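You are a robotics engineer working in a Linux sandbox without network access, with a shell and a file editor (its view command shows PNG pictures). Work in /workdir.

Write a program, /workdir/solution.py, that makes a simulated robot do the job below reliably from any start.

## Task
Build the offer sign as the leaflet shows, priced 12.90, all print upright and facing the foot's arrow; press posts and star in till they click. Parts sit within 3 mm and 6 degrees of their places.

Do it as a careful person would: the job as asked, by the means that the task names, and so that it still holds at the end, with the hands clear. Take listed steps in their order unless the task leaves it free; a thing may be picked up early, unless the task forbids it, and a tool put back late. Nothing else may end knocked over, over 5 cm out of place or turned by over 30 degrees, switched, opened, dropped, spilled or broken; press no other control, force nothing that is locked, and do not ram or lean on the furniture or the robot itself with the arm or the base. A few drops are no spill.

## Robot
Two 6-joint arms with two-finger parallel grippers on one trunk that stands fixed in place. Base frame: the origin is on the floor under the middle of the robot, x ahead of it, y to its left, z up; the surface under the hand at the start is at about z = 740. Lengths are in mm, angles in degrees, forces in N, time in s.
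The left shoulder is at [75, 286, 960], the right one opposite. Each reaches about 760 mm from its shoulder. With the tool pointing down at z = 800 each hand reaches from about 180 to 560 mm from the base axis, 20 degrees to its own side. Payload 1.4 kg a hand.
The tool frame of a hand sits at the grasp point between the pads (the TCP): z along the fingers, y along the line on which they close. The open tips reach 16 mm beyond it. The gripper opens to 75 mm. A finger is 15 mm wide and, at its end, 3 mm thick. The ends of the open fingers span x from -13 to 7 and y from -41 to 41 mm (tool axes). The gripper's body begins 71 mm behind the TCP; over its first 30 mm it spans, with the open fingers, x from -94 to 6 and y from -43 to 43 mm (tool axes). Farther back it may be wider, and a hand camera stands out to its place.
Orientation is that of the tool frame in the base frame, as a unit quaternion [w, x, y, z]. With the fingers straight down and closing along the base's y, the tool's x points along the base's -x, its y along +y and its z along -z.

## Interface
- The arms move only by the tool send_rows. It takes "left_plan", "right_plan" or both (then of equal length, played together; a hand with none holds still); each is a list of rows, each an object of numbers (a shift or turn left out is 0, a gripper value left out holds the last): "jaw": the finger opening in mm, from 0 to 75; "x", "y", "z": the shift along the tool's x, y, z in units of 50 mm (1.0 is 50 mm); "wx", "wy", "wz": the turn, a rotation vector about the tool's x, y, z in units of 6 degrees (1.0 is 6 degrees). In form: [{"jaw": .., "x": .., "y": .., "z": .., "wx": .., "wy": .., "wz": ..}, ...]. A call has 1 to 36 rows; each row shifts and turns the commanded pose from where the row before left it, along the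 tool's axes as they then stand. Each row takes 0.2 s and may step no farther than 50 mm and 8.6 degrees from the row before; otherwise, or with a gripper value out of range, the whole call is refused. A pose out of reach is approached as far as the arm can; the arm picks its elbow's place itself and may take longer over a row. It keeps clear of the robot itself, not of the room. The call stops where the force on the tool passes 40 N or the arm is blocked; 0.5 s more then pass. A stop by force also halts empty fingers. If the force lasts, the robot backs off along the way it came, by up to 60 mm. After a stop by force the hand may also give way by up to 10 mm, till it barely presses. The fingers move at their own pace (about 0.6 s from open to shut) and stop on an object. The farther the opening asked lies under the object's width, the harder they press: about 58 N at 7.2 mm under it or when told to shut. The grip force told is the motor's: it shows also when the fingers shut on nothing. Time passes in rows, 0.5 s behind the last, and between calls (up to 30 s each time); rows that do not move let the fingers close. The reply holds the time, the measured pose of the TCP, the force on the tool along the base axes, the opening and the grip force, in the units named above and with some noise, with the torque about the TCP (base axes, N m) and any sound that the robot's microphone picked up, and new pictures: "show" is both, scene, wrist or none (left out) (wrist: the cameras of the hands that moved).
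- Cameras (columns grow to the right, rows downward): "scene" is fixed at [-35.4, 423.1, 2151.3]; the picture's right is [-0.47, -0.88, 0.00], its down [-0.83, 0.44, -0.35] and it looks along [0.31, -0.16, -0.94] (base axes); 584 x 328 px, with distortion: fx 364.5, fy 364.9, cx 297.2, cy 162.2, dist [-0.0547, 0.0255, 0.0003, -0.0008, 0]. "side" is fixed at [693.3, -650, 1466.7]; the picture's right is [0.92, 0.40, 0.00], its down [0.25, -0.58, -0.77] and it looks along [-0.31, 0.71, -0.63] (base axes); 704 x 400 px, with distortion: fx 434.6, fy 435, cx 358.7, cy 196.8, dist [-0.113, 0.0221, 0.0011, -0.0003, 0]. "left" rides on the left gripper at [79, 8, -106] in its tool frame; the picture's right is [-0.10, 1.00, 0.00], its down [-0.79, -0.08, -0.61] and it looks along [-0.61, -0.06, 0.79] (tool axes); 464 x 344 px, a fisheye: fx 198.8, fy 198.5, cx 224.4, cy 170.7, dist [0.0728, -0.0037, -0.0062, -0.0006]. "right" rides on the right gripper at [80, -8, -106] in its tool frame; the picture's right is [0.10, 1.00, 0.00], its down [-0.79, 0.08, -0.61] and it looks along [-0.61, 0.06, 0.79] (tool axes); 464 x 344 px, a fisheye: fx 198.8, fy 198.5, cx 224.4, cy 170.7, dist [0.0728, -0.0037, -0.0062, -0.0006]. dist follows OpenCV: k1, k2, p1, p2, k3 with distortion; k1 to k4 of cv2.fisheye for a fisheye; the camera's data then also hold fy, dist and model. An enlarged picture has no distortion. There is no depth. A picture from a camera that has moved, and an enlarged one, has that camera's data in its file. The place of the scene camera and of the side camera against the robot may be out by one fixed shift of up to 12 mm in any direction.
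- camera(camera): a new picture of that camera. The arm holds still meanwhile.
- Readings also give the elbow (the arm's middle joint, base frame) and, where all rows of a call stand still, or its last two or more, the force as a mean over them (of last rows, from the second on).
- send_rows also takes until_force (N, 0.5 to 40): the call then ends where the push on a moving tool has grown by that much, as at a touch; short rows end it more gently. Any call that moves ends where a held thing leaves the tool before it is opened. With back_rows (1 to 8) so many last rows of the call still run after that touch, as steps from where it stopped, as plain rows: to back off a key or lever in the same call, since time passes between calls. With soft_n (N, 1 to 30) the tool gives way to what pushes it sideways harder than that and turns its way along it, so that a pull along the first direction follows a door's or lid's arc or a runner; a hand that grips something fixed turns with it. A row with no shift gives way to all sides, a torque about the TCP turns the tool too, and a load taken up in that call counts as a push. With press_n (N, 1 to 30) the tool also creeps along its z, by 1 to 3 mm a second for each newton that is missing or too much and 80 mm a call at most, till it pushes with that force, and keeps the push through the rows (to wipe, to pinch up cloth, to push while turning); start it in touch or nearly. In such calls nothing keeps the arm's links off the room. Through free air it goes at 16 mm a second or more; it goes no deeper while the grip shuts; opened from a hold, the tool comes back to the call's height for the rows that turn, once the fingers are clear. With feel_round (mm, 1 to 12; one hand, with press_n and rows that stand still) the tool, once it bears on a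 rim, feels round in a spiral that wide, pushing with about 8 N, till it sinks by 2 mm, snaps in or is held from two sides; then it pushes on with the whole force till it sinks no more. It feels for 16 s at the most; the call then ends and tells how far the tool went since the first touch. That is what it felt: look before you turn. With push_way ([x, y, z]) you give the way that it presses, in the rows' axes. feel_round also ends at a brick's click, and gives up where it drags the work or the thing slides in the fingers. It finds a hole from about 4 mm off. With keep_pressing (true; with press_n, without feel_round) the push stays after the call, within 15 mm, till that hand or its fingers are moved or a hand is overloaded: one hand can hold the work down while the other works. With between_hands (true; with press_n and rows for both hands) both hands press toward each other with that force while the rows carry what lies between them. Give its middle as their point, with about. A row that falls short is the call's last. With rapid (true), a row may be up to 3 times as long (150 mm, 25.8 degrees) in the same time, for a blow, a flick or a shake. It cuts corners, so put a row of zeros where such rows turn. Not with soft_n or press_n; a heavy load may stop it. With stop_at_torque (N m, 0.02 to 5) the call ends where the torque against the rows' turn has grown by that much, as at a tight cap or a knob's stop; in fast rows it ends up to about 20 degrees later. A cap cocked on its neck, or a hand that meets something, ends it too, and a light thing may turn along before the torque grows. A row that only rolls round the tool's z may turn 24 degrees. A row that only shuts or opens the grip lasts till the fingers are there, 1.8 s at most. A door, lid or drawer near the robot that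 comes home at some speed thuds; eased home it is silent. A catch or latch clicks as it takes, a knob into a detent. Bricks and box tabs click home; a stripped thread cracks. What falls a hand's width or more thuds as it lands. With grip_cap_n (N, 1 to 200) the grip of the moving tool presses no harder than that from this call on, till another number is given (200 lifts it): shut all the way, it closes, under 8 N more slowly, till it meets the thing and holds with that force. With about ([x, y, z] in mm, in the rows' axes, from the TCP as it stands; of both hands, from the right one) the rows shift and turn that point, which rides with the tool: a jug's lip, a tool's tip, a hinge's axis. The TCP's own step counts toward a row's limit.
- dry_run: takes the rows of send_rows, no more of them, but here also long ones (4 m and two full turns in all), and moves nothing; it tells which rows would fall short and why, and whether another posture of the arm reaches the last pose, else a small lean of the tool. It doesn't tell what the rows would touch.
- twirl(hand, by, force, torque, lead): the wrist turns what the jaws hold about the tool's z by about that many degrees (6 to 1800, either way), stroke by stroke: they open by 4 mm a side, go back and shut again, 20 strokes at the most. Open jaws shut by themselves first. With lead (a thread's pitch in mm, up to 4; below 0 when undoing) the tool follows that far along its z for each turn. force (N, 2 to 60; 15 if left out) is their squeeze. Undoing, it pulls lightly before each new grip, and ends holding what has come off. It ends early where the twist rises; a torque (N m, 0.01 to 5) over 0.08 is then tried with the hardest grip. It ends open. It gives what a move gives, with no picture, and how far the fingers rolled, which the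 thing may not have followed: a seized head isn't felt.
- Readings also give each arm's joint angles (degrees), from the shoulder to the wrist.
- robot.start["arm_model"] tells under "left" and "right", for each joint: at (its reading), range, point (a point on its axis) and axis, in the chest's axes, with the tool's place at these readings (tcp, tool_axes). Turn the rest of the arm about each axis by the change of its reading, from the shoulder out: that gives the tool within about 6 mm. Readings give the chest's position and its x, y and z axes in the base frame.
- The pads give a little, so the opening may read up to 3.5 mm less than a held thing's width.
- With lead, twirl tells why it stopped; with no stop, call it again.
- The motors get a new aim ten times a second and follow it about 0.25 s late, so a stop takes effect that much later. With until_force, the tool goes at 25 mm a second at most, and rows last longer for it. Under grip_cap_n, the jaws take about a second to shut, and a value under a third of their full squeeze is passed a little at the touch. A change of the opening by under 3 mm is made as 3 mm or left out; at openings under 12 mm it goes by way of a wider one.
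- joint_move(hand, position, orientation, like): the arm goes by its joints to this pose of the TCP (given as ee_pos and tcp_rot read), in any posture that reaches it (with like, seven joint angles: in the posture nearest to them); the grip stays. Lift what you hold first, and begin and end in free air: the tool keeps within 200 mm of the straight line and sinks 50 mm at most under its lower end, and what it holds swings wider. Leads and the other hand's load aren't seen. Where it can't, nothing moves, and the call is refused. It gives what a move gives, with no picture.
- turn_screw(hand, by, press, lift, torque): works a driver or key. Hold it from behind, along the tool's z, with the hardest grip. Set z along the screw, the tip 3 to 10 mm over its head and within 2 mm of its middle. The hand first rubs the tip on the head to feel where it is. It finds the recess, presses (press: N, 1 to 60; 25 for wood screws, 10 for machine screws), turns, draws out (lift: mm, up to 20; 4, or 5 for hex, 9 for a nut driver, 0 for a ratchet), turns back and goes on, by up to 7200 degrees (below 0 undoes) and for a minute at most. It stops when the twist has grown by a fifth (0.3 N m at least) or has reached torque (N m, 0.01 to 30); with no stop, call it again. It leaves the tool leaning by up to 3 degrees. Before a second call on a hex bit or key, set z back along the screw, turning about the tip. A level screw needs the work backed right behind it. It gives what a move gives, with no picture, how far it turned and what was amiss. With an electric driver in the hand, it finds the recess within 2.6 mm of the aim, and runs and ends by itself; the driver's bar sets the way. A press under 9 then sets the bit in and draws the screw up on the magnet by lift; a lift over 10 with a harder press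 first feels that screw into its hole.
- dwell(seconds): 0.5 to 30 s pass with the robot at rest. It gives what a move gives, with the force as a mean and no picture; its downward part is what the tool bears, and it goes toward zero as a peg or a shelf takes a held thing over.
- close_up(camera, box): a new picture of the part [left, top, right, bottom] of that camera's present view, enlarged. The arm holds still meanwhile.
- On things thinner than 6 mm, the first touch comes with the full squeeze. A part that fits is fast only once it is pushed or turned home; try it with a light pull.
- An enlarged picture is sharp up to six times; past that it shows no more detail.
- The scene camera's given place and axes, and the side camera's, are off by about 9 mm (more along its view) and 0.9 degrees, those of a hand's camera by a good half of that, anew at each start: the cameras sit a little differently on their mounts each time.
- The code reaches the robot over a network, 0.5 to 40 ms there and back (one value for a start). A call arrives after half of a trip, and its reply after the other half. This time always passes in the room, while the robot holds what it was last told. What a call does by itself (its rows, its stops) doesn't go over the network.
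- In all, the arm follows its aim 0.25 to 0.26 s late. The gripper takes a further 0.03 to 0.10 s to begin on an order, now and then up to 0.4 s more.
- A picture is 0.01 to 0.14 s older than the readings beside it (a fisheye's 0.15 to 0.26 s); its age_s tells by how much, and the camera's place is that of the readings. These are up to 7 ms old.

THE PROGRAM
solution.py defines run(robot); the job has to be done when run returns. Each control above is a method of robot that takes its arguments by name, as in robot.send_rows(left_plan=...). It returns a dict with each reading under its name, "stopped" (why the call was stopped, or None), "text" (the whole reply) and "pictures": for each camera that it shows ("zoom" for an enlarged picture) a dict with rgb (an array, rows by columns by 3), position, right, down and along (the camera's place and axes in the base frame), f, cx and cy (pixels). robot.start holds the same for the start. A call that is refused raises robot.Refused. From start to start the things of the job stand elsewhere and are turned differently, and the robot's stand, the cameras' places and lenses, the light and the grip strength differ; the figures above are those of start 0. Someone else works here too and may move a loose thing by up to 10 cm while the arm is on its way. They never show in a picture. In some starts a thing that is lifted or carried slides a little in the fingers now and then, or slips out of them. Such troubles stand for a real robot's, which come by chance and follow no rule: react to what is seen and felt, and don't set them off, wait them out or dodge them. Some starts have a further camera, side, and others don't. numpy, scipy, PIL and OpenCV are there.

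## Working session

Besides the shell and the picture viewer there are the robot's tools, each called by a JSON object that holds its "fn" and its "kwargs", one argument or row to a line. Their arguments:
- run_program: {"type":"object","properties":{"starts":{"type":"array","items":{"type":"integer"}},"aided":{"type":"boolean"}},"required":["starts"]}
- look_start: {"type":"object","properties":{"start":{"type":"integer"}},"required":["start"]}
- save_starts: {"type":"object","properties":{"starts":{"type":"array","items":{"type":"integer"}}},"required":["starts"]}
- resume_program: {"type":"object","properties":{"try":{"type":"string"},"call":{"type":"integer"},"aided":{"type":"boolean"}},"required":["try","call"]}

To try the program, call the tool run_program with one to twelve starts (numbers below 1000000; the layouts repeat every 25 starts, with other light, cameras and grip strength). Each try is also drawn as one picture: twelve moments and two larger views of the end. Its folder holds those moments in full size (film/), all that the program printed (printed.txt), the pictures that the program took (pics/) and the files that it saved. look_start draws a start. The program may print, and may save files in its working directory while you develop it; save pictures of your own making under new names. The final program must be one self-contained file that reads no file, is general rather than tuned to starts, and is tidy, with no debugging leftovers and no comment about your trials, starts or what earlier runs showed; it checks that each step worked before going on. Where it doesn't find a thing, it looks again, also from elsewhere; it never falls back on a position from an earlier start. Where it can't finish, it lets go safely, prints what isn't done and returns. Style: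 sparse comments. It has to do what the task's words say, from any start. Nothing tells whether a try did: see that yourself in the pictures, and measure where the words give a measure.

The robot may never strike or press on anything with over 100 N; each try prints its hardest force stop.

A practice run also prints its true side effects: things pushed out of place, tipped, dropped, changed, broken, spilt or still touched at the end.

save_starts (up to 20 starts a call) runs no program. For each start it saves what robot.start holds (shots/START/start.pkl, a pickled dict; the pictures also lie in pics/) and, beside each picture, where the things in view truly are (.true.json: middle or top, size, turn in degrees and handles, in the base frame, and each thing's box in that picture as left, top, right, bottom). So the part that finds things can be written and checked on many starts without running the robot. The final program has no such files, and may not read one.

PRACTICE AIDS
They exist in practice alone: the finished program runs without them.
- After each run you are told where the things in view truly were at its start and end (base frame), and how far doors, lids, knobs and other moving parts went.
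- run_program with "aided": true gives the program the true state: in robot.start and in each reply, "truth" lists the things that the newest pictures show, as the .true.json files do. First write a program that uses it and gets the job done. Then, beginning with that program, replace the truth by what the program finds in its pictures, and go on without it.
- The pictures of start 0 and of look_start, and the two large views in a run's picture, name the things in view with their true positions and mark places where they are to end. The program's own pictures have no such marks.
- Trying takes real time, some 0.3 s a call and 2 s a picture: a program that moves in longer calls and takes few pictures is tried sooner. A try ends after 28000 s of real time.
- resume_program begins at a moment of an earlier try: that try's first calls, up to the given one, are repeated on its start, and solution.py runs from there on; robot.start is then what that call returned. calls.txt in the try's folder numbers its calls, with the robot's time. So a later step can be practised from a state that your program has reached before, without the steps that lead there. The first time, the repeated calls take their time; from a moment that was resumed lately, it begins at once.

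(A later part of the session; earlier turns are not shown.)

```bash
cd /workdir && cat src/g_plan.py
```

```text
# ---------------------------------------------------------------- how to take each part and bring it to its seat

PAD = np.array([-1.0, 0, 8])
SPARE = 18
CLICK_FORCE = 23


def grips(xs, zs, pitches, yaws=(0, 180)):
    """Hand poses, in a part's axes, that bring the middle of the pads to these places."""
    return many(lambda x, z, pitch, yaw: tool((x, 0, z), yaw, pitch) @ shift(*-PAD), xs, zs, pitches, yaws)


def edge_grips(xs, z):
    """Those that close on a part's top and bottom."""
    return shift(z=z) @ turn(x=90) @ grips(xs, [0], ACROSS + 90)


def width_in(grip, size):
    return float(np.round(np.abs(grip[:3, 1]) @ size))


def slant(G):
    """How far the fingers point from straight down."""
    return np.arccos(np.clip(-G[..., 2, 2], -1, 1)) / DEG


def turns(shape, *vectors):
    return [turn(*v, about=shape.boxes[0][0]) for v in ((0, 0, 0), *vectors)]


class Kind(NamedTuple):
    grips: np.ndarray  # those that it can be put in with
    spare: np.ndarray  # others, for a part that has fallen
    turns: list  # that leave its outline much the same
    size: tuple  # between the pads, along each axis
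    end: tuple  # half sizes of the end that enters
    lean: tuple  # how far one corner of that end is dipped to lead the way, along x and y
    aside: tuple  # how far from the walls that corner is set down
    rolls: tuple  # how far askew the fingers may take it, if it stands out of reach otherwise
    weight: float
    clicks: bool = False
    jams: bool = False  # whether it slides down the posts' grooves


ROLLS, YAWS, FLIPS = (0, -3, 3, -6, 6, -9, 9, -13, 13), (0, 90, 180, 270), 180 * np.eye(3)
ACROSS, BELOW = np.r_[-120:-59:15, 60:121:15], (150, 180, 210)
POST_KIND = Kind(
    grips([0], (70, 95, 120, 145, 172), (0, 15, 30, 45, 58, 70, 82), YAWS),
    grips([0], (45, 70, 95, 120, 145), np.r_[-135:-44:15, 90:136:15], YAWS),
    turns(POST, FLIPS[0], (0, 0, 90), (127.279, 127.279, 0)), (24, 18, 0), (12, 9), (6, 8), (4, 4), (0,), 1.6, True)
SLAT_KIND = Kind(
    grips((-60, -50, -40, -20, 0, 20, 40, 50, 60), [32], range(-40, 41, 10)),
    np.r_[edge_grips((-60, 0, 60), 21), grips((-60, 0, 60), [10], BELOW), grips((-88, 88), [21], ACROSS)],
    turns(NAME, *FLIPS), (0, 5, 42), (99.5, 0), (2.5, 0), (2.5, 0), ROLLS, 0.5, jams=True)
CASSETTE_KIND = SLAT_KIND._replace(
    grips=np.r_[grips(range(-10, 31, 5), [14], range(-15, 16, 5), [180]), grips(range(-30, 11, 5), [14], range(-15, 16, 5), [0])],
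    spare=np.r_[edge_grips(POCKETS, 11), grips((-45, 45), [10], BELOW)], turns=turns(CASSETTE, FLIPS[2]), size=(0, 18, 22), weight=0.9)
TILE_KIND = Kind(
    grips((-7, 0, 7), [58.5], (-35, -25, -12, 0, 12, 20, 25, 32)),
    np.r_[grips([0], (10, 32, 54), ACROSS, (90, 270)), grips([0], [5.5], BELOW), grips((-11, 11), (12, 52), ACROSS)],
    turns(TILE, *FLIPS), (38, 5, 0), (19, 2.5), (3, 12), (2.6, 2.6), ROLLS, 0.1)
RAIL_KIND = Kind(
    grips((-30, 0, 30), [12.5], range(-30, 31, 10)),
    np.r_[edge_grips((-70, -35, 0, 35, 70), 9), grips((-60, 0, 60), [6], BELOW), grips((-60, 60), [12.5], (-30, 0, 30))],
    turns(RAIL, (90, 0, 0), FLIPS[0], (-90, 0, 0)), (0, 22, 18), (0, 0), (0, 0), (0, 0), range(-28, 29, 4), 1.0)
STAR_KIND = Kind(
    grips([0], (52, 64), range(-60, 61, 10)),
    np.r_[grips([0], [7], ACROSS, (90, 270)), grips([0], [8], BELOW), grips((-20, 20), [STAR_MIDDLE], ACROSS)],
    turns(STAR), (30, 5, 0), (15, 2.5), (5, 12), (4, 2.6), ROLLS, 0.2, True)


def pinches(shape, grip):
    """Whether the ends of the pads still lie on a part."""
    P = apply(grip, [(x, 0, z) for x in (-6, -1, 4) for z in (13.2, 8)])
    boxes = [(middle, half + 15 * np.abs(grip[:3, 1])) for middle, half in shape.boxes if half.max() > 10]
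    return box_gap(P, np.eye(4), boxes).min() < 0


def leaned(kind, corner, height, aside=1.0, lean=1.0):
    """A part's pose over the mouth that it enters, with the leading corner at this height."""
    (x, y), (along, across) = corner * kind.aside * aside, corner * kind.lean * lean
    return shift(-x, -y, height) @ turn(-across, along, about=np.r_[corner * kind.end, 0])


def ease(degrees):
    """The worth of being this far from the joints' limits."""
    return np.where(degrees < -1, -np.inf, np.minimum(degrees, 14) / 2 - 1.5 * np.maximum(4 - degrees, 0))


def leeway(gap):
    """The worth of a gap round the hand."""
    return np.where(gap < 1, -np.inf, np.minimum(gap, 10) / 2 - np.maximum(4 - gap, 0))


def backed(G, distance, along_fingers):
    return G @ shift(z=-distance) if along_fingers else shift(z=distance) @ G


def clear_of(thing, G, least, along_fingers):
    """The hand backed from G till the thing is no longer between its fingers."""
    poses = np.array([backed(G, distance, along_fingers) for distance in range(least, 130, 10)])
    return poses[np.argmax(np.r_[hand_gaps(poses[:-1], 0, [thing]) > 8, True])]


def hidden(M, kind, G, things):
    """The share of a part's end that these things hide from the camera of the hand at G."""
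    eye = apply(G, (80, 0, -106))
    d = apply(M, [(x * kind.end[0], y, z) for x in (-0.8, 0, 0.8) for y in (-4, 4) for z in (8, 20)]) - eye
    length = np.linalg.norm(d, axis=1)
    return np.mean(cast(eye, d / length[:, None], things)[0] < length - 12)


class Way(NamedTuple):
    merit: float
    arm: Arm
    index: int  # of the grip
    take: np.ndarray  # the hand in the part's axes as it takes it
    grip: np.ndarray  # and as it holds it
    seat: np.ndarray  # the part in the foot's axes
    corner: np.ndarray
    short: float  # how far over the seat the hand has to stop


class Step:
    """One part's place in the sign, and every way in which a hand can put it there."""

    def __init__(self, part, kind, seats, mouth, built, mark=None):
        self.part, self.kind, self.depth, self.built, self.mark = part, kind, mouth - seats[0][2, 3], built, mark
        self.sideways, self.way, self.entered, self.done = kind is POST_KIND, None, False, False
        self.rise, self.push, self.misses, self.pressed = 36 if self.sideways else 28, 0.3, 0, 0
        corners = np.array(list(itertools.product(*[(-1.0, 1.0) if lean else (0.0,) for lean in kind.lean])))
        self.lane = [(0, 40 if kind.clicks else 25)]
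        if kind is TILE_KIND:  # it comes down clear of its neighbour, and leads with the corner by the ear or the decimal point
            x = seats[0][0, 3]
            corners = corners[corners[:, 0] == np.sign(x) * np.sign(abs(x) - 45)]
            self.lane = [(-np.sign(x) * 6, height) for height in (62, 24)]
        alone = [Frame('part', flat(0, 0, 0, TABLE + 300), part.shape)]
        heights = np.r_[0:60:3, 60:self.depth:10]
        self.rows, self.keys, self.values = [], [], []
        for index, grip in enumerate(kind.grips):
            width = width_in(grip, kind.size)
            own = hand_gaps(alone[0].pose @ grip, width + 12, alone, 12.5)
            for seat in seats if own >= 2 else ():
                S = flat(0, 0, 0) @ seat
                others = [f for f in built if f.shape is not part.shape or norm((f.pose - S)[:3, 3]) > 1]
                lowered = many(lambda z: S @ shift(z=z) @ grip, heights[heights <= self.depth])
                down = np.minimum(hand_gaps(lowered, width + 12, others), hand_gaps(lowered, width, others))
                first = np.flatnonzero(np.r_[True, down < min(down[-1], 4)])[-1]
                if down[-1] < 1 or heights[first] > (54 if self.depth > 100 else 0):
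                    continue
                for corner in corners:
                    keys = np.array([S @ shift(x, 0, self.depth) @ leaned(kind, corner, z) @ grip for x, z in (self.lane[0], (0, -3))]
                                    + [S @ shift(z=heights[first]) @ grip])
                    gap = min(hand_gaps(keys, width, others).min(), down[first:].min(), own + 2)
                    self.rows.append((index, seat, corner, heights[first]))
                    self.keys.append(shift(z=-TABLE) @ keys)
                    self.values.append(leeway(gap) - (heights[first] / 19) ** 2 - 8 * hidden(keys[1] @ inv(grip), kind, keys[1], others))
        self.keys, self.allowed = np.array(self.keys), np.ones(len(self.rows), bool)
        self.indices, self.seats = (np.array([row[k] for row in self.rows]) for k in (0, 1))
        pads, pitches = spread(kind.grips, PAD[None])[:, 0], slant(kind.grips)
        self.values = self.values - (0.03 * pitches + 0.03 * np.abs(pads[:, 0]) + 0.03 * pads[:, 2])[self.indices]

    def corner(self):
        """The part's corner that leads the way."""
        return np.r_[self.way.corner * self.kind.end, 0]

    def takes(self, cell, arm, things):
        """For each grip, how well this arm can take the part where it stands, and the hand's pose for it."""
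        kind, here, worth = self.kind, self.part.pose, np.full(len(self.kind.grips), -np.inf)
        if self.part.parent in cell.hands():
            worth[self.way.index:self.way.index + 1] = 12 if arm.held is self.part else -np.inf
            return worth, kind.grips
        rolls = np.array([0] if self.entered else kind.rolls)
        takes = np.array([[turn(x=roll, about=apply(grip, PAD)) @ grip for roll in rolls] for grip in kind.grips])
        G = here @ takes
        q = arm.posture(np.stack([G, backed(G, self.rise, self.sideways), shift(z=self.rise) @ G], axis=2))
        merit = ease(room(q).min(-1) + 3) - (0.15 * abs(rolls) if kind is RAIL_KIND else 0.5 * abs(rolls) + 0.05 * rolls ** 2)
        best = merit.argmax(1)
        for k in np.unique(self.indices):
            for r in np.argsort(-merit[k])[:5]:
                if merit[k, r] + 5 > worth[k]:
                    gap = cell.clearance(arm, q[k, r], width_in(kind.grips[k], kind.size) + SPARE, things=things, alone=True).min()
                    if merit[k, r] + leeway(gap) > worth[k]:
                        worth[k], best[k] = merit[k, r] + leeway(gap), r
        return worth, takes[np.arange(len(best)), best]

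    def merits(self, arm, taking, feet):
        """For each pose of the foot, the merit of each row."""
        static = self.values + taking[self.indices]
        merits, rows = np.full((len(feet), len(static)), -np.inf), np.flatnonzero(np.isfinite(static) & self.allowed)
        for k in range(0, len(feet) if len(rows) else 0, 100):
            q = arm.posture(feet[k:k + 100, None, None] @ self.keys[rows][:, 2 * self.entered::2])
            merits[k:k + 100, rows] = static[rows] + ease(room(q).min(-1))
            if self.kind.clicks:
                lack = np.maximum(CLICK_FORCE - arm.strength(q[:, :, -1], (feet[k:k + 100, None] @ self.seats[rows])[..., :3, 3]), 0)
                merits[k:k + 100, rows] -= lack ** 2 if self.entered else np.minimum(lack, 2)
        return merits

    def best(self, cell, foot, offers, things, crowded=False):
        """The best way that is also clear of these things, given each arm's takes; or None.

        crowded: the takes have yet to be checked against the sign."""
        best = None
        into_sign = flat(0, 0, 0) @ inv(foot)
        for arm, (taking, takes) in offers.items():
            taking, k = taking.copy(), np.flatnonzero(np.isfinite(taking))
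            if crowded and len(k) and norm((self.part.pose - foot)[:2, 3]) < 450:
                P, r = arm.balls(arm.posture(self.part.pose @ takes[k]), 40)
                taking[k] += leeway(gaps(apply(into_sign, P), r, self.built, 30, 0) / 2.5) - 5
            merits = self.merits(arm, taking, foot[None])[0]
            for k in np.argsort(-merits)[:40]:
                if merits[k] + 5 > (best.merit if best else -np.inf):
                    index, seat, corner, short = self.rows[k]
                    q = arm.posture(foot @ self.keys[k][2 * self.entered:])
                    P, r = arm.balls(q)
                    links = gaps(apply(into_sign, P[:, r > 35]), r[r > 35], self.built)
                    merit = merits[k] + leeway(min(cell.clearance(arm, q, 30, things=things, alone=True).min() / 2.5, links.min()))
                    if self.entered and self.kind.clicks:
                        merit -= 20 * (arm.stand_gap(q + arm.strain(-20 * EZ, (foot @ seat)[:3, 3], q=q))[0] < -5)
                    if merit > (best.merit if best else -np.inf):
                        best = Way(merit, arm, index, takes[index], self.kind.grips[index], seat, corner, short)
        return best


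class Relay:
    """Every grip on a step's part, and the ways from one to another by passing it between the hands."""

    def __init__(self, cell, step):
        self.cell, self.step, kind = cell, step, step.kind
        self.holds = np.r_[kind.grips, kind.spare]
        self.widths = np.array([width_in(hold, kind.size) for hold in self.holds])
        alone = Frame('part', shift(z=2000), step.part.shape)
        own = np.array([hand_gaps(alone.pose @ hold, width + SPARE, [alone]) for hold, width in zip(self.holds, self.widths)])
        off_middle = np.linalg.norm(spread(self.holds, PAD[None])[:, 0] - middle_of(alone.shape), axis=1)
        self.sound = leeway(2 * own) - 5 - 0.03 * kind.weight * off_middle
        balls = [hand_beads(width + SPARE)[::4] for width in self.widths]
        self.balls = [np.c_[apply(hold, b[:, :3]), b[:, 3]] for hold, b in zip(self.holds, balls)]
        self.all_balls, self.starts = np.concatenate(self.balls), np.cumsum([0] + [len(b) for b in balls[:-1]])
        passes = np.array([self.passes(b) for b in self.balls])
        things = cell.without(step.part, *cell.family(cell.foot))
        direct = {arm: np.full(len(self.holds), -np.inf) for arm in cell.arms}
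        for arm, k in itertools.product(cell.arms, np.unique(step.indices)):
            taking = np.where(np.arange(len(kind.grips)) == k, 12, -np.inf)
            way = step.best(cell, cell.foot.pose, {arm: (taking, kind.grips)}, things)
            direct[arm][k] = way.merit if way else -np.inf
        self.direct = self.values = direct
        for _ in range(3):
            self.values = {arm: np.maximum(direct[arm], (passes + self.values[cell.other(arm)]).max(1) - 25) for arm in cell.arms}

    def passes(self, balls):
        """The worth of each grip for one hand while the other fills these balls."""
        between = (cdist(balls[:, :3], self.all_balls[:, :3]) - balls[:, 3:]).min(0) - self.all_balls[:, 3]
        return 2 * leeway((np.minimum.reduceat(between, self.starts) - 10) / 2.5) - 10 + self.sound

    def nearest(self, hold):
        """The number of the grip that is most like this one, and how far off it is."""
        off = [norm(delta(known, hold)) for known in self.holds]
        return int(np.argmin(off)), min(off)

    def lift(self, arms):
        """The best way to take the part up from where it lies, or None."""
        cell, part, options = self.cell, self.step.part, []
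        things = cell.without(part)
        for arm in arms:
            G = part.pose @ self.holds
            q = arm.posture(np.stack([G, G @ shift(z=-40), shift(z=25) @ G], axis=1))
            merit = ease(room(q).min(1) + 1) + self.sound + np.maximum(self.values[arm], -90) / 3 - 0.05 * slant(G)
< truncated lines 268-298 >
...    total = merit[i, j] + leeway(between / 4) + leeway(gap / 4)
                if total > best[0]:
                    best = total, q[i, 0], Way(total, taker, ks[j], self.holds[ks[j]], self.holds[ks[j]], None, None, 0)
        return best[1:] if best[2] else None


def tips_on(spot, *lean):
    return tool(spot, *lean) @ shift(1, 0, -16)


def best_push(cell, part):
    """The arm and its touch that best press down the higher end of a part between the posts, or None."""
    high, top = np.sign((inv(cell.foot.pose) @ part.pose)[2, 0]), 2 * part.shape.boxes[0][0][2]
    leans = np.array(list(itertools.product((15, 30, 45, 60), (75, 90, 105, 255, 270, 285), range(-30, 46, 15), range(-30, 31, 10))))
    touches, options = np.array([tips_on((high * x, 0, top), *lean) for x, *lean in leans]), []
    for arm in cell.arms:
        q = arm.posture(np.stack([shift(z=z) @ part.pose @ touches for z in (0, 40)], axis=1))
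        merit = ease(room(q).min(1)) + leans[:, 0] / 15 - np.abs(leans[:, 2:]).sum(1) / 15
        ks = np.flatnonzero(np.isfinite(merit))
        for k in ks[np.argsort(-merit[ks])[:400]]:
            gap = cell.clearance(arm, q[k], 0, things=cell.without(part), alone=True).min()
            options.append((merit[k] + 2 * leeway(gap / 2), arm, touches[k]))
    merit, *best = max(options, key=lambda option: option[0], default=(-np.inf,))
    log('== push', merit, best and (best[0].side, delta(tips_on((0, 0, top), 90), best[1])))
    return best if np.isfinite(merit) else None


def best_raking(cell, part, holds):
    """The arm, its touch on a fallen part's top, and the shift that best bring the part into the open and within reach."""
    things, body, count = cell.without(part), apply(part.pose, filling(part.shape) + middle_of(part.shape)), 16000
    moves = many(lambda length, yaw: length * turn(z=yaw)[:3, 0], (30, 55, 85, 120, 160), range(0, 360, 15))
    gap = look_up(ground(things + [STAND], cell.table, -10), body + many(lambda t: t * moves[:, None], np.linspace(0, 1, 9)))
    gap = np.minimum(gap, 45).min(-1) + np.minimum(gap, 0).mean(-1)
    takes = np.array([G for G in laid(part.shape, part.pose) @ holds if G[2, 2] < -0.8])
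    takes = many(lambda move: shift(*move) @ takes, moves)
    reach = np.min([np.linalg.norm((body.mean(0) + moves - arm.base[:3, 3])[:, :2], axis=1) for arm in cell.arms], axis=0)
    gain = gap[-1] + 3 * np.max([np.minimum(room(arm.posture(takes)), 10).max(1) for arm in cell.arms], axis=0)
    gain -= 0.2 * np.maximum(reach - 480, 0) + 0.05 * np.linalg.norm(moves, axis=1)
    gain[np.any(gap < np.minimum(gap[0], 6) - 3, axis=0)] = -np.inf
    above = body.mean(0) + 5000 * EZ
    rays = (body[:, None] + around((0, 0, 0), 3) - above).reshape(-1, 3) / 5000
    tops = above[2] - np.minimum(cast(above, rays, [part])[0], 1e4).reshape(len(body), -1) * -rays[::6, 2:]
    spots = np.c_[body[:, :2], tops.max(1)][(tops.min(1) > TABLE) & (np.ptp(tops, axis=1) < 7) | (np.arange(len(body)) == body[:, 2].argmax())]
    spots, k = cell.rng.choice(spots, count), cell.rng.choice(np.argsort(-gain)[:40], count)
    leans = cell.rng.uniform((0, -45, -45), (360, 48, 45), (count, 3))
    G = np.array([tips_on(spot, *lean) for spot, lean in zip(spots, leans)])
    path, options = np.repeat(G[:, None], 7, axis=1), []
    path[..., :3, 3] += np.array([0, 0, 0.25, 0.5, 0.75, 1, 1])[:, None] * moves[k, None] + np.outer([40, 3, 3, 3, 3, 3, 40], EZ)
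    worth = gain[k] / 3 - np.abs(leans[:, 1:]).sum(1) / 15 - np.linalg.norm(spots - body.mean(0), axis=1) / 10
    worth[np.min([hand_gaps(path[:, n], 0, things, 7) for n in (0, 1, 3, 5)], axis=0) < 1] = -np.inf
    for arm in cell.arms:
        q = arm.posture(path)
        merit = worth + ease(room(q).min(1))
        options += [(merit[n] + leeway(cell.clearance(arm, q[n], 0, things=things, alone=True).min()), arm, n)
                    for n in np.argsort(-merit)[:60]]
    merit, arm, n = max(options, key=lambda option: option[0])
    if not np.isfinite(merit):
        raise Trouble(f'no hand can get at the {part.name}')
    log('== rake', arm.side, merit, moves[k[n]], leans[n], gain[k[n]], spots[n] - body.mean(0))
    return arm, inv(part.pose) @ G[n], moves[k[n]]


# ---------------------------------------------------------------- sliding the foot to where both arms can work on it

FOOT_FRICTION, BLOCK_FRICTION = 11.5, 3.0
SOLE = np.array(list(itertools.product(span(105, 5), span(30, 3), [0])))


class Handle(NamedTuple):
    thing: Frame
    grip: np.ndarray  # in that thing's axes
    on_foot: np.ndarray  # in the axes of what is slid
    width: float
    sideways: bool
    worth: float


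def handles(cell, foot, posts):
    """The grips by which the foot can be slid: on an empty socket, or low on one of these fast posts."""
    found, sign = [], cell.family(foot)[1:]
    for grip, roll in itertools.product(grips((-SOCKET_X, SOCKET_X), [22.5], (-12, 0, 12, 24, 35, 45, 53), (0, 90, 180, 270)), (0, -9, 9)):
        rolled = turn(*roll * cross(grip[:3, 1], EZ), about=apply(grip, PAD)) @ grip
        found.append(Handle(foot, rolled, rolled, width_in(grip, (36, 30, 0)), False, 0.2 if roll else 1 + 0.1 * min(0.95, -grip[2, 2])))
    for post, grip in itertools.product(posts, grips([0], (55, 75), (45, 58, 70), (0, 90, 180, 270))):
        found.append(Handle(post, grip, inv(foot.pose) @ post.pose @ grip, width_in(grip, POST_KIND.size), True, 0.3))
    return [h for h in found if hand_gaps(np.array([backed(foot.pose @ h.on_foot, back, h.sideways) for back in (0, 20, 40)]),
                                          h.width + SPARE, sign).min() > 2]


def footprint(shape):
    half = shape.boxes[0][1]
    x, y = np.meshgrid(span(half[0], 2 + int(half[0] / 8)), span(half[1], 2 + int(half[1] / 8)))
    edge = (np.abs(x) == half[0]) | (np.abs(y) == half[1]) | (half[1] > 20) & (np.abs(x) % 40 < 8)
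    return np.c_[x[edge], y[edge], np.zeros(edge.sum())]


def ground(things, table, overhang):
    """A map of the table that tells how far off the nearest of these things is, or the edge and an overhang."""
    P = np.c_[GRID.reshape(-1, 2), np.full(GRID[..., 0].size, TABLE + 9)]
    distances = [box_gap(P, t.pose, t.shape.boxes[:1]) for t in things if t.parent is None]
    return np.min(distances + [inset(table, P) + overhang], axis=0).reshape(GRID.shape[:2])


def ground_gaps(poses, shape, distances):
    """The room round a thing that lies in each of these poses."""
    return look_up(distances, spread(poses, footprint(shape))).min(-1)


def flats(places):
    poses = spin(2, places[:, 2])
    poses[:, :2, 3], poses[:, 2, 3] = places[:, :2], TABLE
    return poses


def planar(M):
    return np.r_[M[:2, 3], yaw_of(M)]


def effort(a, b):
    return np.hypot(np.linalg.norm((a - b)[..., :2], axis=-1), 2.0 * wrap(a - b)[..., 2])


def slide(*places):
    """Poses along straight stretches between places on the table."""
    path = [places[0]]
    for goal in places[1:]:
        d = np.r_[(goal - path[-1])[:2], wrap(goal[2] - path[-1][2])]
        path += list(path[-1] + d * np.linspace(0, 1, int(effort(goal, path[-1]) / 8) + 2)[1:, None])
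    return flats(np.array(path))


def sliding_strain(arm, q, F, onward, friction=FOOT_FRICTION):
    """The joints' lead that overcomes a thing's friction on its way from one pose to the next."""
    P = apply(F, SOLE)
    v = apply(onward, SOLE) - P
    forces = friction * v / (np.linalg.norm(v, axis=1)[:, None] + 1e-6) / len(P)
    return arm.strain(forces.sum(0), F[:3, 3], cross(P - F[:3, 3], forces).sum(0) / 1000, q)


def best_stroke(cell, path, handles, things):
    """The arm and handle that take the foot farthest along a path, and how far."""
    best = (0, None, None, 0)
    for arm, handle in itertools.product([arm for arm in cell.arms if not arm.held], handles):
        q = arm.posture(np.r_[[backed(path[0] @ handle.on_foot, 40, handle.sideways)], path @ handle.on_foot])
        count, q = np.argmin(np.r_[room(q[1:]) > np.minimum(np.arange(len(path)), 3), False]) * (room(q[0]) > -4), q[1:]
        if count > 1 and count * handle.worth > best[0]:
            aims = q[:count - 1] + [sliding_strain(arm, *a) for a in zip(q[:count - 1], path, path[1:])]
            gap = cell.clearance(arm, q[:count], handle.width + 20, things=things, alone=True)
            free = (room(aims) > -5) & (arm.stand_gap(aims) > 0)
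            count = np.argmin(np.r_[np.r_[True, free] & (gap > 6), False])
            if count > 1 and count * handle.worth > best[0]:
                best = (count * handle.worth, arm, handle, count)
    return best[1:]


def can_slide(cell, path, handles, things):
    for _ in range(5):
        count = best_stroke(cell, path, handles, things)[2]
        if count == len(path) or count < 4:
            return count == len(path)
        path = path[count - 2:]
    return False


class Floor:
    """The places that the foot can be slid to, the first being where it is, and the way to each."""

    def __init__(self, cell, handles, things):
        start = planar(cell.foot.pose)
        self.distances = ground(things + [STAND], cell.table, 50)
        places = np.r_[[start], list(itertools.product(np.arange(260, 790, 17.5), np.arange(-300, 320, 17.5), range(0, 360, 10)))]
        gap = ground_gaps(flats(places), FOOT, self.distances)
        clear = gap > np.minimum(gap[0] - 4 + effort(places, start) / 16, 15)
        places, gap = places[clear], gap[clear]
        feet = flats(places)
        holds = sum(room(arm.posture(feet @ h.on_foot)) > 6 for arm in cell.arms if not arm.held for h in handles if h.worth > 0.25)
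        toll = 1 + np.maximum(40 - gap, 0) / 20 + 3 / (holds + 0.1)
        tree = KDTree(np.c_[places[:, :2], feet[:, :2, 0] * 2 / DEG])
        graph = tree.sparse_distance_matrix(tree, 33, output_type='coo_matrix')
        graph.data *= toll[graph.col]
        self.places, self.gap = places, gap
        self.length, self.previous = dijkstra(graph.tocsr(), indices=0, return_predecessors=True)

    def path(self, goal):
        nodes, corners = [goal], [0]
        while nodes[0]:
            nodes.insert(0, self.previous[nodes[0]])
        while len(nodes) > 1:
            for k in range(len(nodes) - 1, 0, -1):
                gap = ground_gaps(slide(*self.places[[nodes[0], nodes[k]]]), FOOT, self.distances)
                if gap.min() > min(self.gap[nodes[:k + 1]].min() - 3, 25):
                    break
            nodes = nodes[k:]
            corners.append(nodes[0])
        return slide(*self.places[corners])


def want(merit, enough):
    return np.clip(enough - merit, 0, 60) ** 2 / 6


class Outlook:
    """How hard the steps that are left would be with the foot at one place or another."""

    def __init__(self, cell, loose):
        self.cell, self.steps, self.known = cell, cell.undone(), {}
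        self.gone = cell.family(cell.foot) + loose
        self.posts, self.options = [step for step in self.steps if step.kind is POST_KIND], [None]
        if len(self.posts) == 2 and not self.posts[0].entered:
            parts = [step.part for step in self.posts]
            self.options = list(itertools.product([parts] if any(arm.held for arm in cell.arms) else [parts, parts[::-1]], (1, -1)))

    def share_out(self, option):
        """Settles which post comes first, and on which side."""
        for step, part, sign in zip(self.posts, option[0], (1, -1)) if option else ():
            step.part, step.allowed = part, step.seats[:, 0, 3] * sign * option[1] > 0

    def offers(self, step):
        """Each arm's takes for a step, the things that are still in the way by then, and whether the sign may be."""
        if (step, step.part) not in self.known:
            things = self.cell.without(*self.gone, *[s.part for s in self.steps[:self.steps.index(step) + 1]])
            stays = step.part not in self.gone + [arm.held for arm in self.cell.arms]
            self.known[step, step.part] = {arm: step.takes(self.cell, arm, things) for arm in self.cell.arms}, things, stays
        return self.known[step, step.part]

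    def stages(self, step):
        """Putting a part in, and pressing it home, each with its offers."""
        offers, things, stays = self.offers(step)
        if not step.entered:
            yield step, offers, things, stays
        if step.entered or step.kind.clicks:
            later = copy.copy(step)
            later.entered = True
            yield later, {arm: (np.full(len(takes), 12.0), takes) for arm, (_, takes) in offers.items()}, things, False

    def rough(self, step, feet):
        return sum(want(np.max([stage.merits(arm, taking, feet).max(1) for arm, (taking, _) in offers.items()], axis=0), 18)
                   for stage, offers, *_ in self.stages(step))

    def exact(self, step, feet):
        ways = [[stage.best(self.cell, F, *rest) for F in feet] for stage, *rest in self.stages(step)]
        return want(np.array([[way.merit if way else -np.inf for way in row] for row in ways]), 23).sum(0)

    def total(self, rate, feet, loss):
        """Adds the steps' losses to those given, the next step's counting most; shares out the posts to suit the first place."""
        def add(loss, step):
            alive = np.argsort(loss)[:min(np.sum(loss < loss.min() + 700), 600 if step.kind is POST_KIND else len(loss))]
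            more = np.full(len(feet), np.inf)
            more[alive] = rate(step, feet[alive])
            return loss + (np.maximum(more, 4 * more - 300) if step is self.steps[0] else more)

        loss = functools.reduce(add, self.steps[len(self.posts):], loss)
        either = []
        for option in self.options:
            self.share_out(option)
            either.append(functools.reduce(add, self.posts, loss))
        self.share_out(self.options[np.argmin(either, axis=0)[0]])
        return np.min(either, axis=0)

    def better_path(self, handles, things):
        """The way to a place that is better for the foot by more than the trouble of getting there, or None."""
        floor = Floor(self.cell, handles, things)
        feet = flats(floor.places)
        gap = ground_gaps(feet, FOOT, ground(things, self.cell.table, 20))
        cost = 6 + 0.025 * floor.length + 0.05 * np.maximum(60 - gap, 0) + np.where((gap < 15) | (feet[:, 0, 3] > 560), np.inf, 0)
        cost[effort(floor.places, floor.places[0]) < 15] = np.inf
        loss, order = self.total(self.rough, feet, cost), []
        for k in np.argsort(loss)[:min(np.isfinite(loss).sum(), 2000)]:
            if len(order) < 30 and np.all(effort(floor.places[order], floor.places[k]) > 24):
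                order.append(k)
        order, cost[0] = [0] + order, 0
        for k in np.argsort(self.total(self.exact, feet[order], cost[order])):
            if order[k] == 0:
                return None
            path = floor.path(order[k])
            if can_slide(self.cell, path, handles, things):
                return path
```

```bash
cd /workdir && cat src/i_build.py
```

```text
# ---------------------------------------------------------------- the job

TRIES = 7
IN_HAND, SLIP = np.array([1.5, 0.25, 1.5, 0.3, 1.0, 0.3]), np.array([2.5, 0.1, 2.5, 0.1, 2, 0.1])


class Builder(Stock):
    def look(self, eyes, points, *subjects, guesses=(), doubt=None, least=0.25, tag=''):
        """Fits what these cameras see round the points, provided that each group of subjects is there.

        guesses: other places to try for the first subject; doubt: makes it less sure unless it has the least support at once."""
        jobs, thing = [(self.picture(eye, points), self.things) for eye in eyes], subjects[0][0]
        before = thing.local
        for tries, least in ((500, least), (2500, 0.25)):
            trials = []
            for k, thing.local in enumerate((before, *guesses)):
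                fit = self.fit(jobs, tries)
                lost = [group[0] for group in subjects if fit.support(*group) < least or fit.weakest(*group) < 0.12]
                if not lost:
                    trials.append((fit.evidence(thing) - 0.3 * fit.state @ fit.state - 4 * (k > 0), fit, fit.state))
                if not guesses: trace(fit, tag)
                fit.undo()
            if trials:
                _, fit, state = max(trials, key=lambda trial: trial[0])
                fit.move(state)
                if guesses: trace(fit, tag); log('    guesses', np.array([t[0] for t in trials]))
                return fit.accept()
            thing.local = before
            if guesses: trace(fit, tag + '_lost')
            for arm in eyes:
                self.belief.loosen(arm.hand, 2 * PLAY)
            if doubt:
                doubt()
        raise Trouble(f'the {lost[0].name} is not where it was')

    def shake(self, step, sigmas, keep=1.0):
        """Allows for a part's play between the pads."""
        grip = step.way.grip
        self.belief.loosen(step.part, in_axes(grip, sigmas), keep, apply(inv(step.part.local), PAD))

    def precarious(self, step):
        """Whether a part that is held has slid to the fingertips, or has swung round."""
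        hold = inv(step.part.local)
        return not pinches(step.part.shape, hold @ shift(z=-3)) or norm(delta(step.way.grip, hold)[3:]) > 15

    def check_grip(self, step, eyes, points, *subjects, tag=''):
        """Looks how a part sits in the hand, as it may have slid."""
        part, arm = step.part, step.way.arm
        if arm.opening < 2:
            raise Trouble(f'the {part.name} has slipped out')
        down = -arm.hand.pose[2, :3] * [1, 0, 1]
        slides = [slid * down for slid in range(8, 70, 8)] + [slid * EX for slid in (-24, -12, 12, 24) if slid * down[0] > -6]
        guesses = [M for M in (shift(*d) @ part.local for d in slides) if pinches(part.shape, inv(M) @ shift(z=6))]

        def doubt():
            guesses.extend([turn(y=swing, about=PAD) @ M for M in [part.local] + guesses[:8] for swing in (-30, -15, 15, 30)])
            self.shake(step, 2 * SLIP)

        self.shake(step, SLIP)
        self.look(eyes, np.r_[points, outline(part), outline(part) - 20 * EZ], [part], *subjects,
                  guesses=guesses, doubt=doubt, least=0.4, tag=tag)
        log('in hand', delta(inv(step.way.grip), part.local))

    def grasp(self, arm, thing, grip, width, sideways=False):
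        """Shuts the hand on a thing, at a pose given in the thing's axes."""
        def goal(back=0):
            return backed(thing.pose @ grip, back, sideways)

        def doubt():
            self.belief.loosen(thing, 3 * (SEATED if thing.parent or thing in self.fallen else LOOSE))

        if self.other(arm).held is not thing:
            self.park(self.other(arm))
        self.travel(arm, np.clip(arm.posture(clear_of(thing, goal(), 40, sideways)), LOW, HIGH), jaw=width + SPARE)
        self.belief.loosen(thing, WOBBLE * {NAME: 1, HEADER: 1, TILE: 1, STAR: 3}.get(thing.shape, 0))
        self.look([arm], around(apply(goal(), PAD), 110), self.family([f for f in thing.chain() if f in self.things][-1]), tag='near')
        self.glide(arm, goal(24), rest=3)
        self.look([arm], around(apply(goal(), PAD), 50), [thing], doubt=doubt, least=0.4, tag='close')
        self.settle(arm, goal(24), 2.5, PAD, 3)
        self.glide(arm, goal(), 6, free=False)
        if self.settle(arm, goal(), 1.2, PAD, 3) > 4:
            self.settle(arm, goal(), 3, PAD, 4)
        log('grasp miss', delta(goal(), arm.hand.pose))
        self.touched = thing
        arm.hold(3, jaw=0)
        log('shut', arm.opening, delta(goal(), arm.hand.pose))
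        if not -2.7 < arm.opening - width < 3.5:
            raise Trouble(f'the {thing.name} is not between the fingers')

    def release(self, arm, thing, extra, sideways):
        """Opens the fingers and draws them off the thing that they are on."""
        arm.weight = 0.0
        arm.relax()
        G = arm.hand.pose
        if arm.held.parent is arm.hand:
            arm.held.attach(None)
        arm.held = None
        arm.hold(3, jaw=min(arm.opening + extra, 75))
        self.settle(arm, G, 3, PAD, 2)
        goal = clear_of(thing, G, 30, sideways)
        self.glide(arm, goal, 8, free=False, rest=2)
        self.settle(arm, goal, 6, PAD, 3)

    def leave(self, arm, handle=None):
        """Lets go of a thing that lies on the table."""
        thing, pivot = arm.held, apply(inv(arm.held.local), PAD)
        try:
            self.release(arm, handle.thing if handle else thing, SPARE, bool(handle and handle.sideways))
        finally:
            if thing.parent is None:
                thing.local = laid(thing.shape, thing.pose)
                self.belief.loosen(thing, in_axes(inv(thing.pose), (5, 5, 0, 0, 0, 3)), 0, pivot)
        self.glide(arm, shift(z=40) @ arm.hand.pose, rest=3)
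        self.look([arm], outline(*self.family(thing)), self.family(thing), tag='left')
        log(thing.name, 'at', planar(thing.pose), truths().get('sign foot', [{}])[0].get('centre'))

    def drag(self, arm, handle, path, friction):
        """Slides the foot or a block along a path."""
        thing = handle.thing.chain()[-1]
        self.grasp(arm, handle.thing, handle.grip, handle.width, handle.sideways)
        thing.attach(arm.hand)
        arm.held = thing
        for attempt in range(3):
            path = path if attempt == 0 else slide(planar(thing.pose), planar(path[-1]))
            q = arm.posture(path @ inv(thing.local))
            strains = np.array([sliding_strain(arm, *a, friction) for a in zip(q, path, path[1:])])
            arm.bear(0.7 * strains[0], 4, 0)
            arm.play(q[1:], (1 + GIVE) * strains, 2)
            arm.relax()
            log('drag', planar(thing.pose), planar(path[-1]), 'tilt %.1f z %.1f' % (tilt_of(thing.pose), thing.pose[2, 3]), arm.force)
            if effort(planar(thing.pose), planar(path[-1])) < 8:
                break
        self.leave(arm, handle)

    def slide_block(self, step, goal):
        """Slides a block by a part that stands in it."""
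        part, block, options = step.part, step.part.parent, []
        path, things = slide(planar(block.pose), planar(goal)), self.without(*self.family(block))
        for arm in self.arms:
            for merit, take, grip in zip(*step.takes(self, arm, self.without(part)), step.kind.grips):
                q = arm.posture(path @ part.local @ take)
                merit += ease(room(q).min()) + leeway(self.clearance(arm, q, 30, things=things, alone=True).min())
                handle = Handle(part, take, part.local @ take, width_in(grip, step.kind.size), step.sideways, 1)
                options.append((merit - 0.1 * slant(grip) - 0.1 * apply(grip, PAD)[2], arm, handle))
        merit, arm, handle = max(options, key=lambda option: option[0])
        log('== slide', block.name, 'by', part.name, planar(goal) - planar(block.pose), arm.side, merit)
        if np.isfinite(merit):
            self.drag(arm, handle, path, BLOCK_FRICTION)

    def place_block(self, step):
        """Draws a block nearer if this part in it is out of reach, and puts it back before its last part leaves."""
        def reach():
            return max(step.takes(self, arm, self.without(step.part))[0].max() for arm in self.arms)

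        block = step.part.parent
        here, others = block.local, [other for other in self.undone() if other.part.parent is block and other is not step]
        if not others and effort(planar(here), planar(self.drawn.get(block, here))) > 20:
            self.slide_block(step, self.drawn[block])
        elif others and reach() < -3:
            distances, options = ground(self.without(block), self.table, 0), []
            for distance in range(0, 100, 10):
                block.local = here @ shift(y=-distance)
                if distance and ground_gaps(block.pose, block.shape, distances) < 10:
                    break
                options.append((min(reach(), 5) + 5 * (distance == 0), block.local))
            block.local, goal = here, max(options, key=lambda option: option[0])[1]
            if not np.allclose(goal, here):
                self.drawn.setdefault(block, here)
                self.slide_block(others[-1], goal)

    def place_foot(self):
        """Slides the foot to where the steps that are left can be done."""
        foot = self.foot
        loose = [self.rail] * (self.rail.parent is None and self.rail not in self.fallen)
        things = self.without(*self.family(foot), *loose)
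        for _ in range(7):
            holds = handles(self, foot, [post for post in self.posts if post in self.fast])
            outlook = Outlook(self, loose)
            path = outlook.better_path(holds, things)
            log('foot goal', None if path is None else planar(path[-1]))
            if loose:
                self.clear_way(foot.pose[None] if path is None else path)
            if path is None:
                break
            arm, handle, count = best_stroke(self, path, holds, things + loose)
            if arm is None:
                raise Trouble('the foot is out of reach')
            log('stroke', arm.side, count, len(path), handle.thing.name, 'w%.2f' % handle.worth)
            self.drag(arm, handle, path[:count], FOOT_FRICTION)
        outlook = Outlook(self, [])
        outlook.total(outlook.exact, foot.pose[None], np.zeros(1))

    def clear_way(self, path):
        """Lays the rail aside if it is in the way of the foot or of the work round it."""
        rail, step = self.rail, self.steps[-2]
        swept, last = ([Frame('foot', M, FOOT) for M in poses] for poses in (path[::-2], path[-1:]))
        distances = np.minimum(ground(swept, self.table, 99), ground(last, self.table, 99) - 20)
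        sign = [Frame(f.name, path[-1] @ shift(z=-TABLE) @ f.pose, f.shape) for f in step.built]
        if ground_gaps(rail.pose, RAIL, distances) > 12 and all(step.takes(self, arm, sign)[0].max() >= min(
                step.takes(self, arm, [])[0].max() - 2, 8) for arm in self.arms):
            return
        places = flats(np.array(list(itertools.product(range(220, 700, 20), range(-500, 560, 20), range(0, 360, 20)))))
        gap = ground_gaps(places, RAIL, np.minimum(distances - 5, ground(self.without(rail), self.table, 0)))
        places, gap = places[gap > 15], gap[gap > 15]
        options = []
        for arm in [arm for arm in self.arms if not arm.held]:
            taking, takes = step.takes(self, arm, self.without(rail))
            for k in np.argsort(-taking)[:3]:
                grip = step.kind.grips[k]
                q = arm.posture(np.stack([places @ grip, shift(z=40) @ places @ grip], axis=1))
                merit = taking[k] + ease(room(q).min(1)) + np.minimum(gap, 60) / 8 - 0.2 * slant(grip)
                merit -= np.abs(q[:, 0] - arm.posture(rail.pose @ takes[k])).sum(1) / 100
                for i in np.argsort(-merit)[:20]:
                    space = self.clearance(arm, q[i], 40, things=self.without(rail) + sign, alone=True).min()
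                    options.append(Way(merit[i] + leeway(space / 2), arm, k, takes[k], grip, places[i], None, 0))
        way = max(options, key=lambda way: way.merit, default=None)
        if way is None or not np.isfinite(way.merit):
            raise Trouble('there is no room to lay the rail aside')
        log('rail to', planar(way.seat), way.arm.side, way.merit)
        self.pick(step, way)
        self.travel(way.arm, way.arm.posture(shift(z=25) @ way.seat @ inv(rail.local)))
        self.check_grip(step, [way.arm], outline(rail), tag='aside')
        self.glide(way.arm, shift(z=-3) @ way.seat @ inv(rail.local), 6, free=False)
        self.leave(way.arm)

    def lose(self, part):
        part.attach(None)
        self.things = self.without(part)
        self.fallen.add(part)

    def pick(self, step, way):
        """Takes a part from where it is, be it from the other hand."""
        part, (_, arm, _, take, grip, *_) = step.part, way
        giver = self.other(arm)
        try:
            self.grasp(arm, part, take, width_in(grip, step.kind.size), step.sideways or way.seat is None)
        except Trouble:
            step.misses += 1
            if step.misses > 1 and giver.held is not part:
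                self.lose(part)
            raise
        rise = 45 if room(arm.posture(shift(z=45) @ arm.hand.pose)) > 0 else step.rise
        top, off = part.pose[2, 3] + rise, delta(take, inv(part.pose) @ arm.hand.pose) * [1, 0, 1, 0, 1, 0]
        step.way, part.parent, part.local, arm.held = way, arm.hand, inv(grip @ nudge(off)), part
        self.shake(step, IN_HAND, keep=0)
        if giver.held is part:
            arm.weight = step.kind.weight
            self.release(giver, part, SPARE, True)
            return self.check_grip(step, self.arms, outline(part), tag='passed')
        if step.entered:
            return
        arm.weight, upright = step.kind.weight, arm.hand.pose
        arm.bear(0, 2, 0)
        for _ in range(3):
            self.glide(arm, shift(z=rise) @ upright, 6, free=False, rest=3)
            log('lifted', arm.opening)
            self.check_grip(step, [arm], outline(part), tag='held')
            if part.pose[2, 3] > top - 9:
                return
            rise += top - part.pose[2, 3]
        raise Trouble(f'the {part.name} does not come up')

    def choose(self, step):
        offers = {arm: step.takes(self, arm, self.without(step.part)) for arm in self.arms if arm.held in (None, step.part)}
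        way = step.best(self, self.foot.pose, offers, self.without(step.part, *self.family(self.foot)))
        if way:  # dev
            p = apply(way.grip, PAD)  # dev
            log("==", step.part.name, way.arm.side, 'm%.0f x%.0f z%.0f yaw%.0f p%.0f r%.0f s%.0f' % (way.merit, p[0], p[2], np.degrees(np.arctan2(-way.grip[0, 1], way.grip[1, 1])), np.degrees(np.arccos(-way.grip[2, 2])), norm(delta(way.take, way.grip)[3:]), way.short), way.corner)
        return way

    def host(self, step):
        """What a part goes into, and its seat in that thing's axes."""
        host = self.cassette if step.kind is TILE_KIND else self.rail if step.kind is STAR_KIND else self.foot
        return host, inv(self.seats.get(host, np.eye(4))) @ step.way.seat

    def mouth(self, step):
        """The part's pose as its end is level with the mouth that it enters."""
        host, seat = self.host(step)
        return host.pose @ seat @ shift(z=step.depth)

    def over(self, step, height, aside=1.0, lean=1.0, twist=0.0, x=0.0):
        """The hand's pose that holds the part over its mouth."""
        swing = shift(x) @ turn(z=twist, about=step.corner())
        return self.mouth(step) @ swing @ leaned(step.kind, step.way.corner, height, aside, lean) @ inv(step.part.local)

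    def tip(self, step):
        """How far the leading corner is beyond the two walls that it is to meet, and how deep in the mouth."""
        signs = step.way.corner
        return (apply(inv(self.mouth(step)) @ step.part.pose, step.corner()) - step.corner()) * np.r_[signs + (signs == 0), -1]

    def depth(self, step):
        return -delta(self.mouth(step), step.part.pose)[2]

    def watch(self, step):
        """Brings the other hand's camera to bear on the mouth; tells the cameras that see it and the points to look at."""
        arm, watcher = step.way.arm, self.other(step.way.arm)
        half = np.maximum(step.part.shape.boxes[0][1] * [1, 1, 0], 18) + 12
        points = apply(self.mouth(step), half * np.array(list(itertools.product((-1, 1), repeat=3))))
        last = self.over(step, step.way.short - step.depth, 0, 0)
        busy = arm.posture(np.array([last, backed(last, 60, step.sideways), self.over(step, 0)]))
        side = arm.hand.pose[:3, 1] * [1, 1, 0]
        return [arm] + [watcher] * self.face(watcher, points, [side + 0.55 * EZ, -side + 0.55 * EZ], busy), points

    def hover(self, step, eyes, points, height, tolerance):
        """Brings the part's leading corner to a place over the mouth, by sight."""
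        arm, part = step.way.arm, step.part
        for _ in range(3):
            tip = apply(part.local, step.corner())
            self.glide(arm, self.over(step, height), 5, free=False)
            self.settle(arm, self.over(step, height), tolerance / 2, tip, 5)
            arm.hold(2)
            before = self.tip(step)  # dev
            self.look(eyes, np.r_[points, around(apply(arm.hand.pose, tip), 10)], [part],
                      doubt=lambda: self.shake(step, 2 * SLIP), least=0.4, tag='mouth')
            off = apply(arm.hand.pose, tip) - apply(self.over(step, height), tip)
            log('hover', height, 'seen', self.tip(step) - before, 'at', self.tip(step), 'hand', delta(inv(step.way.grip), part.local))
            if norm(off[:2]) < tolerance:
                break

    def guide(self, step, *stages):
        """Leads the part through stages: rows, height, share of the way aside and of the lean, twist, pull to each wall, push down."""
        arm, M = step.way.arm, self.mouth(step)
        rows = np.concatenate([np.linspace(a[1:], b[1:], b[0] + 1)[1:] for a, b in zip(stages, stages[1:])])
        G = np.array([self.over(step, *row[:4]) for row in rows])
        q, tip = arm.posture(G), spread(G @ step.part.local, step.corner()[None] * rows[-1, 2])[:, 0]
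        forces = np.c_[rows[:, 4:6] * step.way.corner, -rows[:, 6]] @ M[:3, :3].T
        arm.play(q, arm.strain(forces, tip, q=q))
        log('  guide', *['%g' % v for v in stages[-1][1:]], self.tip(step), delta(M, step.part.pose)[3:])
        return self.tip(step)

    def enter(self, step):
        """Sets the leading corner into the mouth, draws it to the walls and stands the part up; tells if it went in."""
        above = (0, 6, 1, 1, 0, 0, 0, 0)
        if not step.kind.lean[1]:
            tip = self.guide(step, above, (6, -5, 1, 1, 0, 0, 0, 0), (5, -5, 0, 1, 0, 0.8, 0, 0), (8, -8, 0, 0, 0, 0.8, 0, 1))
            return self.depth(step) > 4.5 and np.abs(tip[:2]).max() < 5
        stage, pull = (2, -3, 1, 1, 0, 0, 0, 1.5), np.array([1.0, 1.0])
        tip = self.guide(step, above, (6, -3, 1, 1, 0, 0, 0, 0), stage)
        for _ in range(3):
            if tip[2] < -3 or tip[:2].max() > 4 or np.any(tip[:2] + step.kind.aside < (-8 if step.sideways else -4)):
                return False
            lightly, firmly = (5, -2, 0, 1, 0, *pull, step.push), (3, -6, 0, 1, 0, *pull, 2)
            tip, stage = self.guide(step, stage, lightly, firmly), firmly
            if tip[2] > 3:
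                break
            pull += 0.8 * (tip[:2] < 0)
        if np.abs(tip[:2]).max() > 4.5:
            return False
        tip = self.guide(step, stage, (8, -7, 0, 0, 0, 0.8, 0.8, 2.5))
        for twist in (2, -2):
            if tip[2] < 5:
                tip = self.guide(step, *[(4, -8, 0, 0, t, 0.6, 0.6, 2) for t in (0, twist, 0)])
        return tip[2] > 5 and np.abs(tip[:2]).max() < 5

    def insert(self, step):
        """Carries the part to its mouth and starts it in; tells the cameras that watch, or none if it needs a new grip."""
        arm, (x, height) = step.way.arm, step.lane[0]
        self.travel(arm, np.clip(arm.posture(self.over(step, height, x=x)), LOW - 2, HIGH + 2))
        eyes, points = self.watch(step)
        for attempt in range(4):
            self.check_grip(step, eyes, points, self.family(self.foot), tag='hover')
            if self.precarious(step):
                return []
            if len(step.lane) > 1:
                for x, height in step.lane[attempt > 0:]:
                    self.glide(arm, self.over(step, height, x=x), 5, free=False)
                    self.settle(arm, self.over(step, height, x=x), 2, tries=3)
                self.hover(step, eyes, points, height - 4, 2)
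            self.hover(step, eyes, points, 6, 1.5)
            if self.enter(step):
                return eyes
            if self.tip(step)[:2].max() > 2:  # it rode up over a wall
                step.push = min(step.push + 0.7, 2.4)
            arm.relax()
            self.glide(arm, shift(z=20) @ arm.hand.pose, 5, free=False, rest=3)
        raise Trouble(f'the {step.part.name} does not go in')

    def lower(self, step):
        """Takes the part down as far as the hand can, and presses it till it clicks if it is to."""
        arm, part, short = step.way.arm, step.part, step.way.short
        start, end = -self.depth(step), short - step.depth
        self.guide(step, (0, start, 0, 0, 0, 0, 0, 1), (3 + int(abs(end - start) / 6), end, 0, 0, 0, 0, 0, 0.5),
                   (3, end, 0, 0, 0, 0, 0, 0 if short else 3))
        for force in (8, 13, 17, 20, 23, 26) if step.kind.clicks else ():
            most = arm.strength(arm.q, part.pose[:3, 3])
            strain = arm.strain(-min(force, most) * EZ, part.pose[:3, 3])
            if part in self.fast or most < force - 2 or arm.stand_gap(arm.q + strain)[0] < -5:
                break
            arm.bear(strain, 3, 2)
            step.pressed += force == 23
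            log('press', force, strain, part in self.fast, 'most %.0f' % most)
        if step.pressed > 1 and part not in self.fast:
            self.tug(step)

    def tug(self, step):
        """Tries with a light pull whether a part is fast that was not heard to click."""
        arm = step.way.arm
        arm.relax()
        before = self.depth(step)
        arm.bear(arm.strain(6 * EZ, step.part.pose[:3, 3]), 3, 3)
        log('tug', before, self.depth(step))
        if self.depth(step) > before - 4:
            self.fast.add(step.part)
        arm.bear(arm.strain(-3 * EZ, step.part.pose[:3, 3]), 4, 2)

    def let_go(self, step):
        part, (host, _) = step.part, self.host(step)
        step.entered, step.allowed = True, np.all(step.seats == step.way.seat, axis=(1, 2))
        self.seats[part] = step.way.seat
        try:
            self.release(step.way.arm, part, 12, step.sideways)
        finally:
            if part.parent is None:
                part.attach(host)
                self.belief.loosen(part, SEATED, keep=0)

    def seated(self, step, eyes):
        """Looks whether a part that was let go has come down on its seat."""
        part, (_, seat) = step.part, self.host(step)
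        guesses = [seat @ shift(z=z) for z in np.arange(delta(seat, part.local)[2], 2, -5)] * (part not in self.fast)
        part.local = seat
        self.belief.loosen(part, SEATED / 8 if part in self.fast else SEATED + [0, 0, 0.7, 0, 0, 0] + WOBBLE * (part.shape is TILE), keep=0)
        self.look(eyes, outline(part), [part], guesses=guesses, doubt=lambda: self.belief.loosen(part, 4 * SEATED), tag='seated')
        off = delta(self.foot.pose @ step.way.seat, part.pose)
        log('seated', off, delta(seat, part.local))
        return part in self.fast if step.kind.clicks else min(off[2], delta(seat, part.local)[2] + 1) < 2.5 and norm(off[3:]) < 5.5
```

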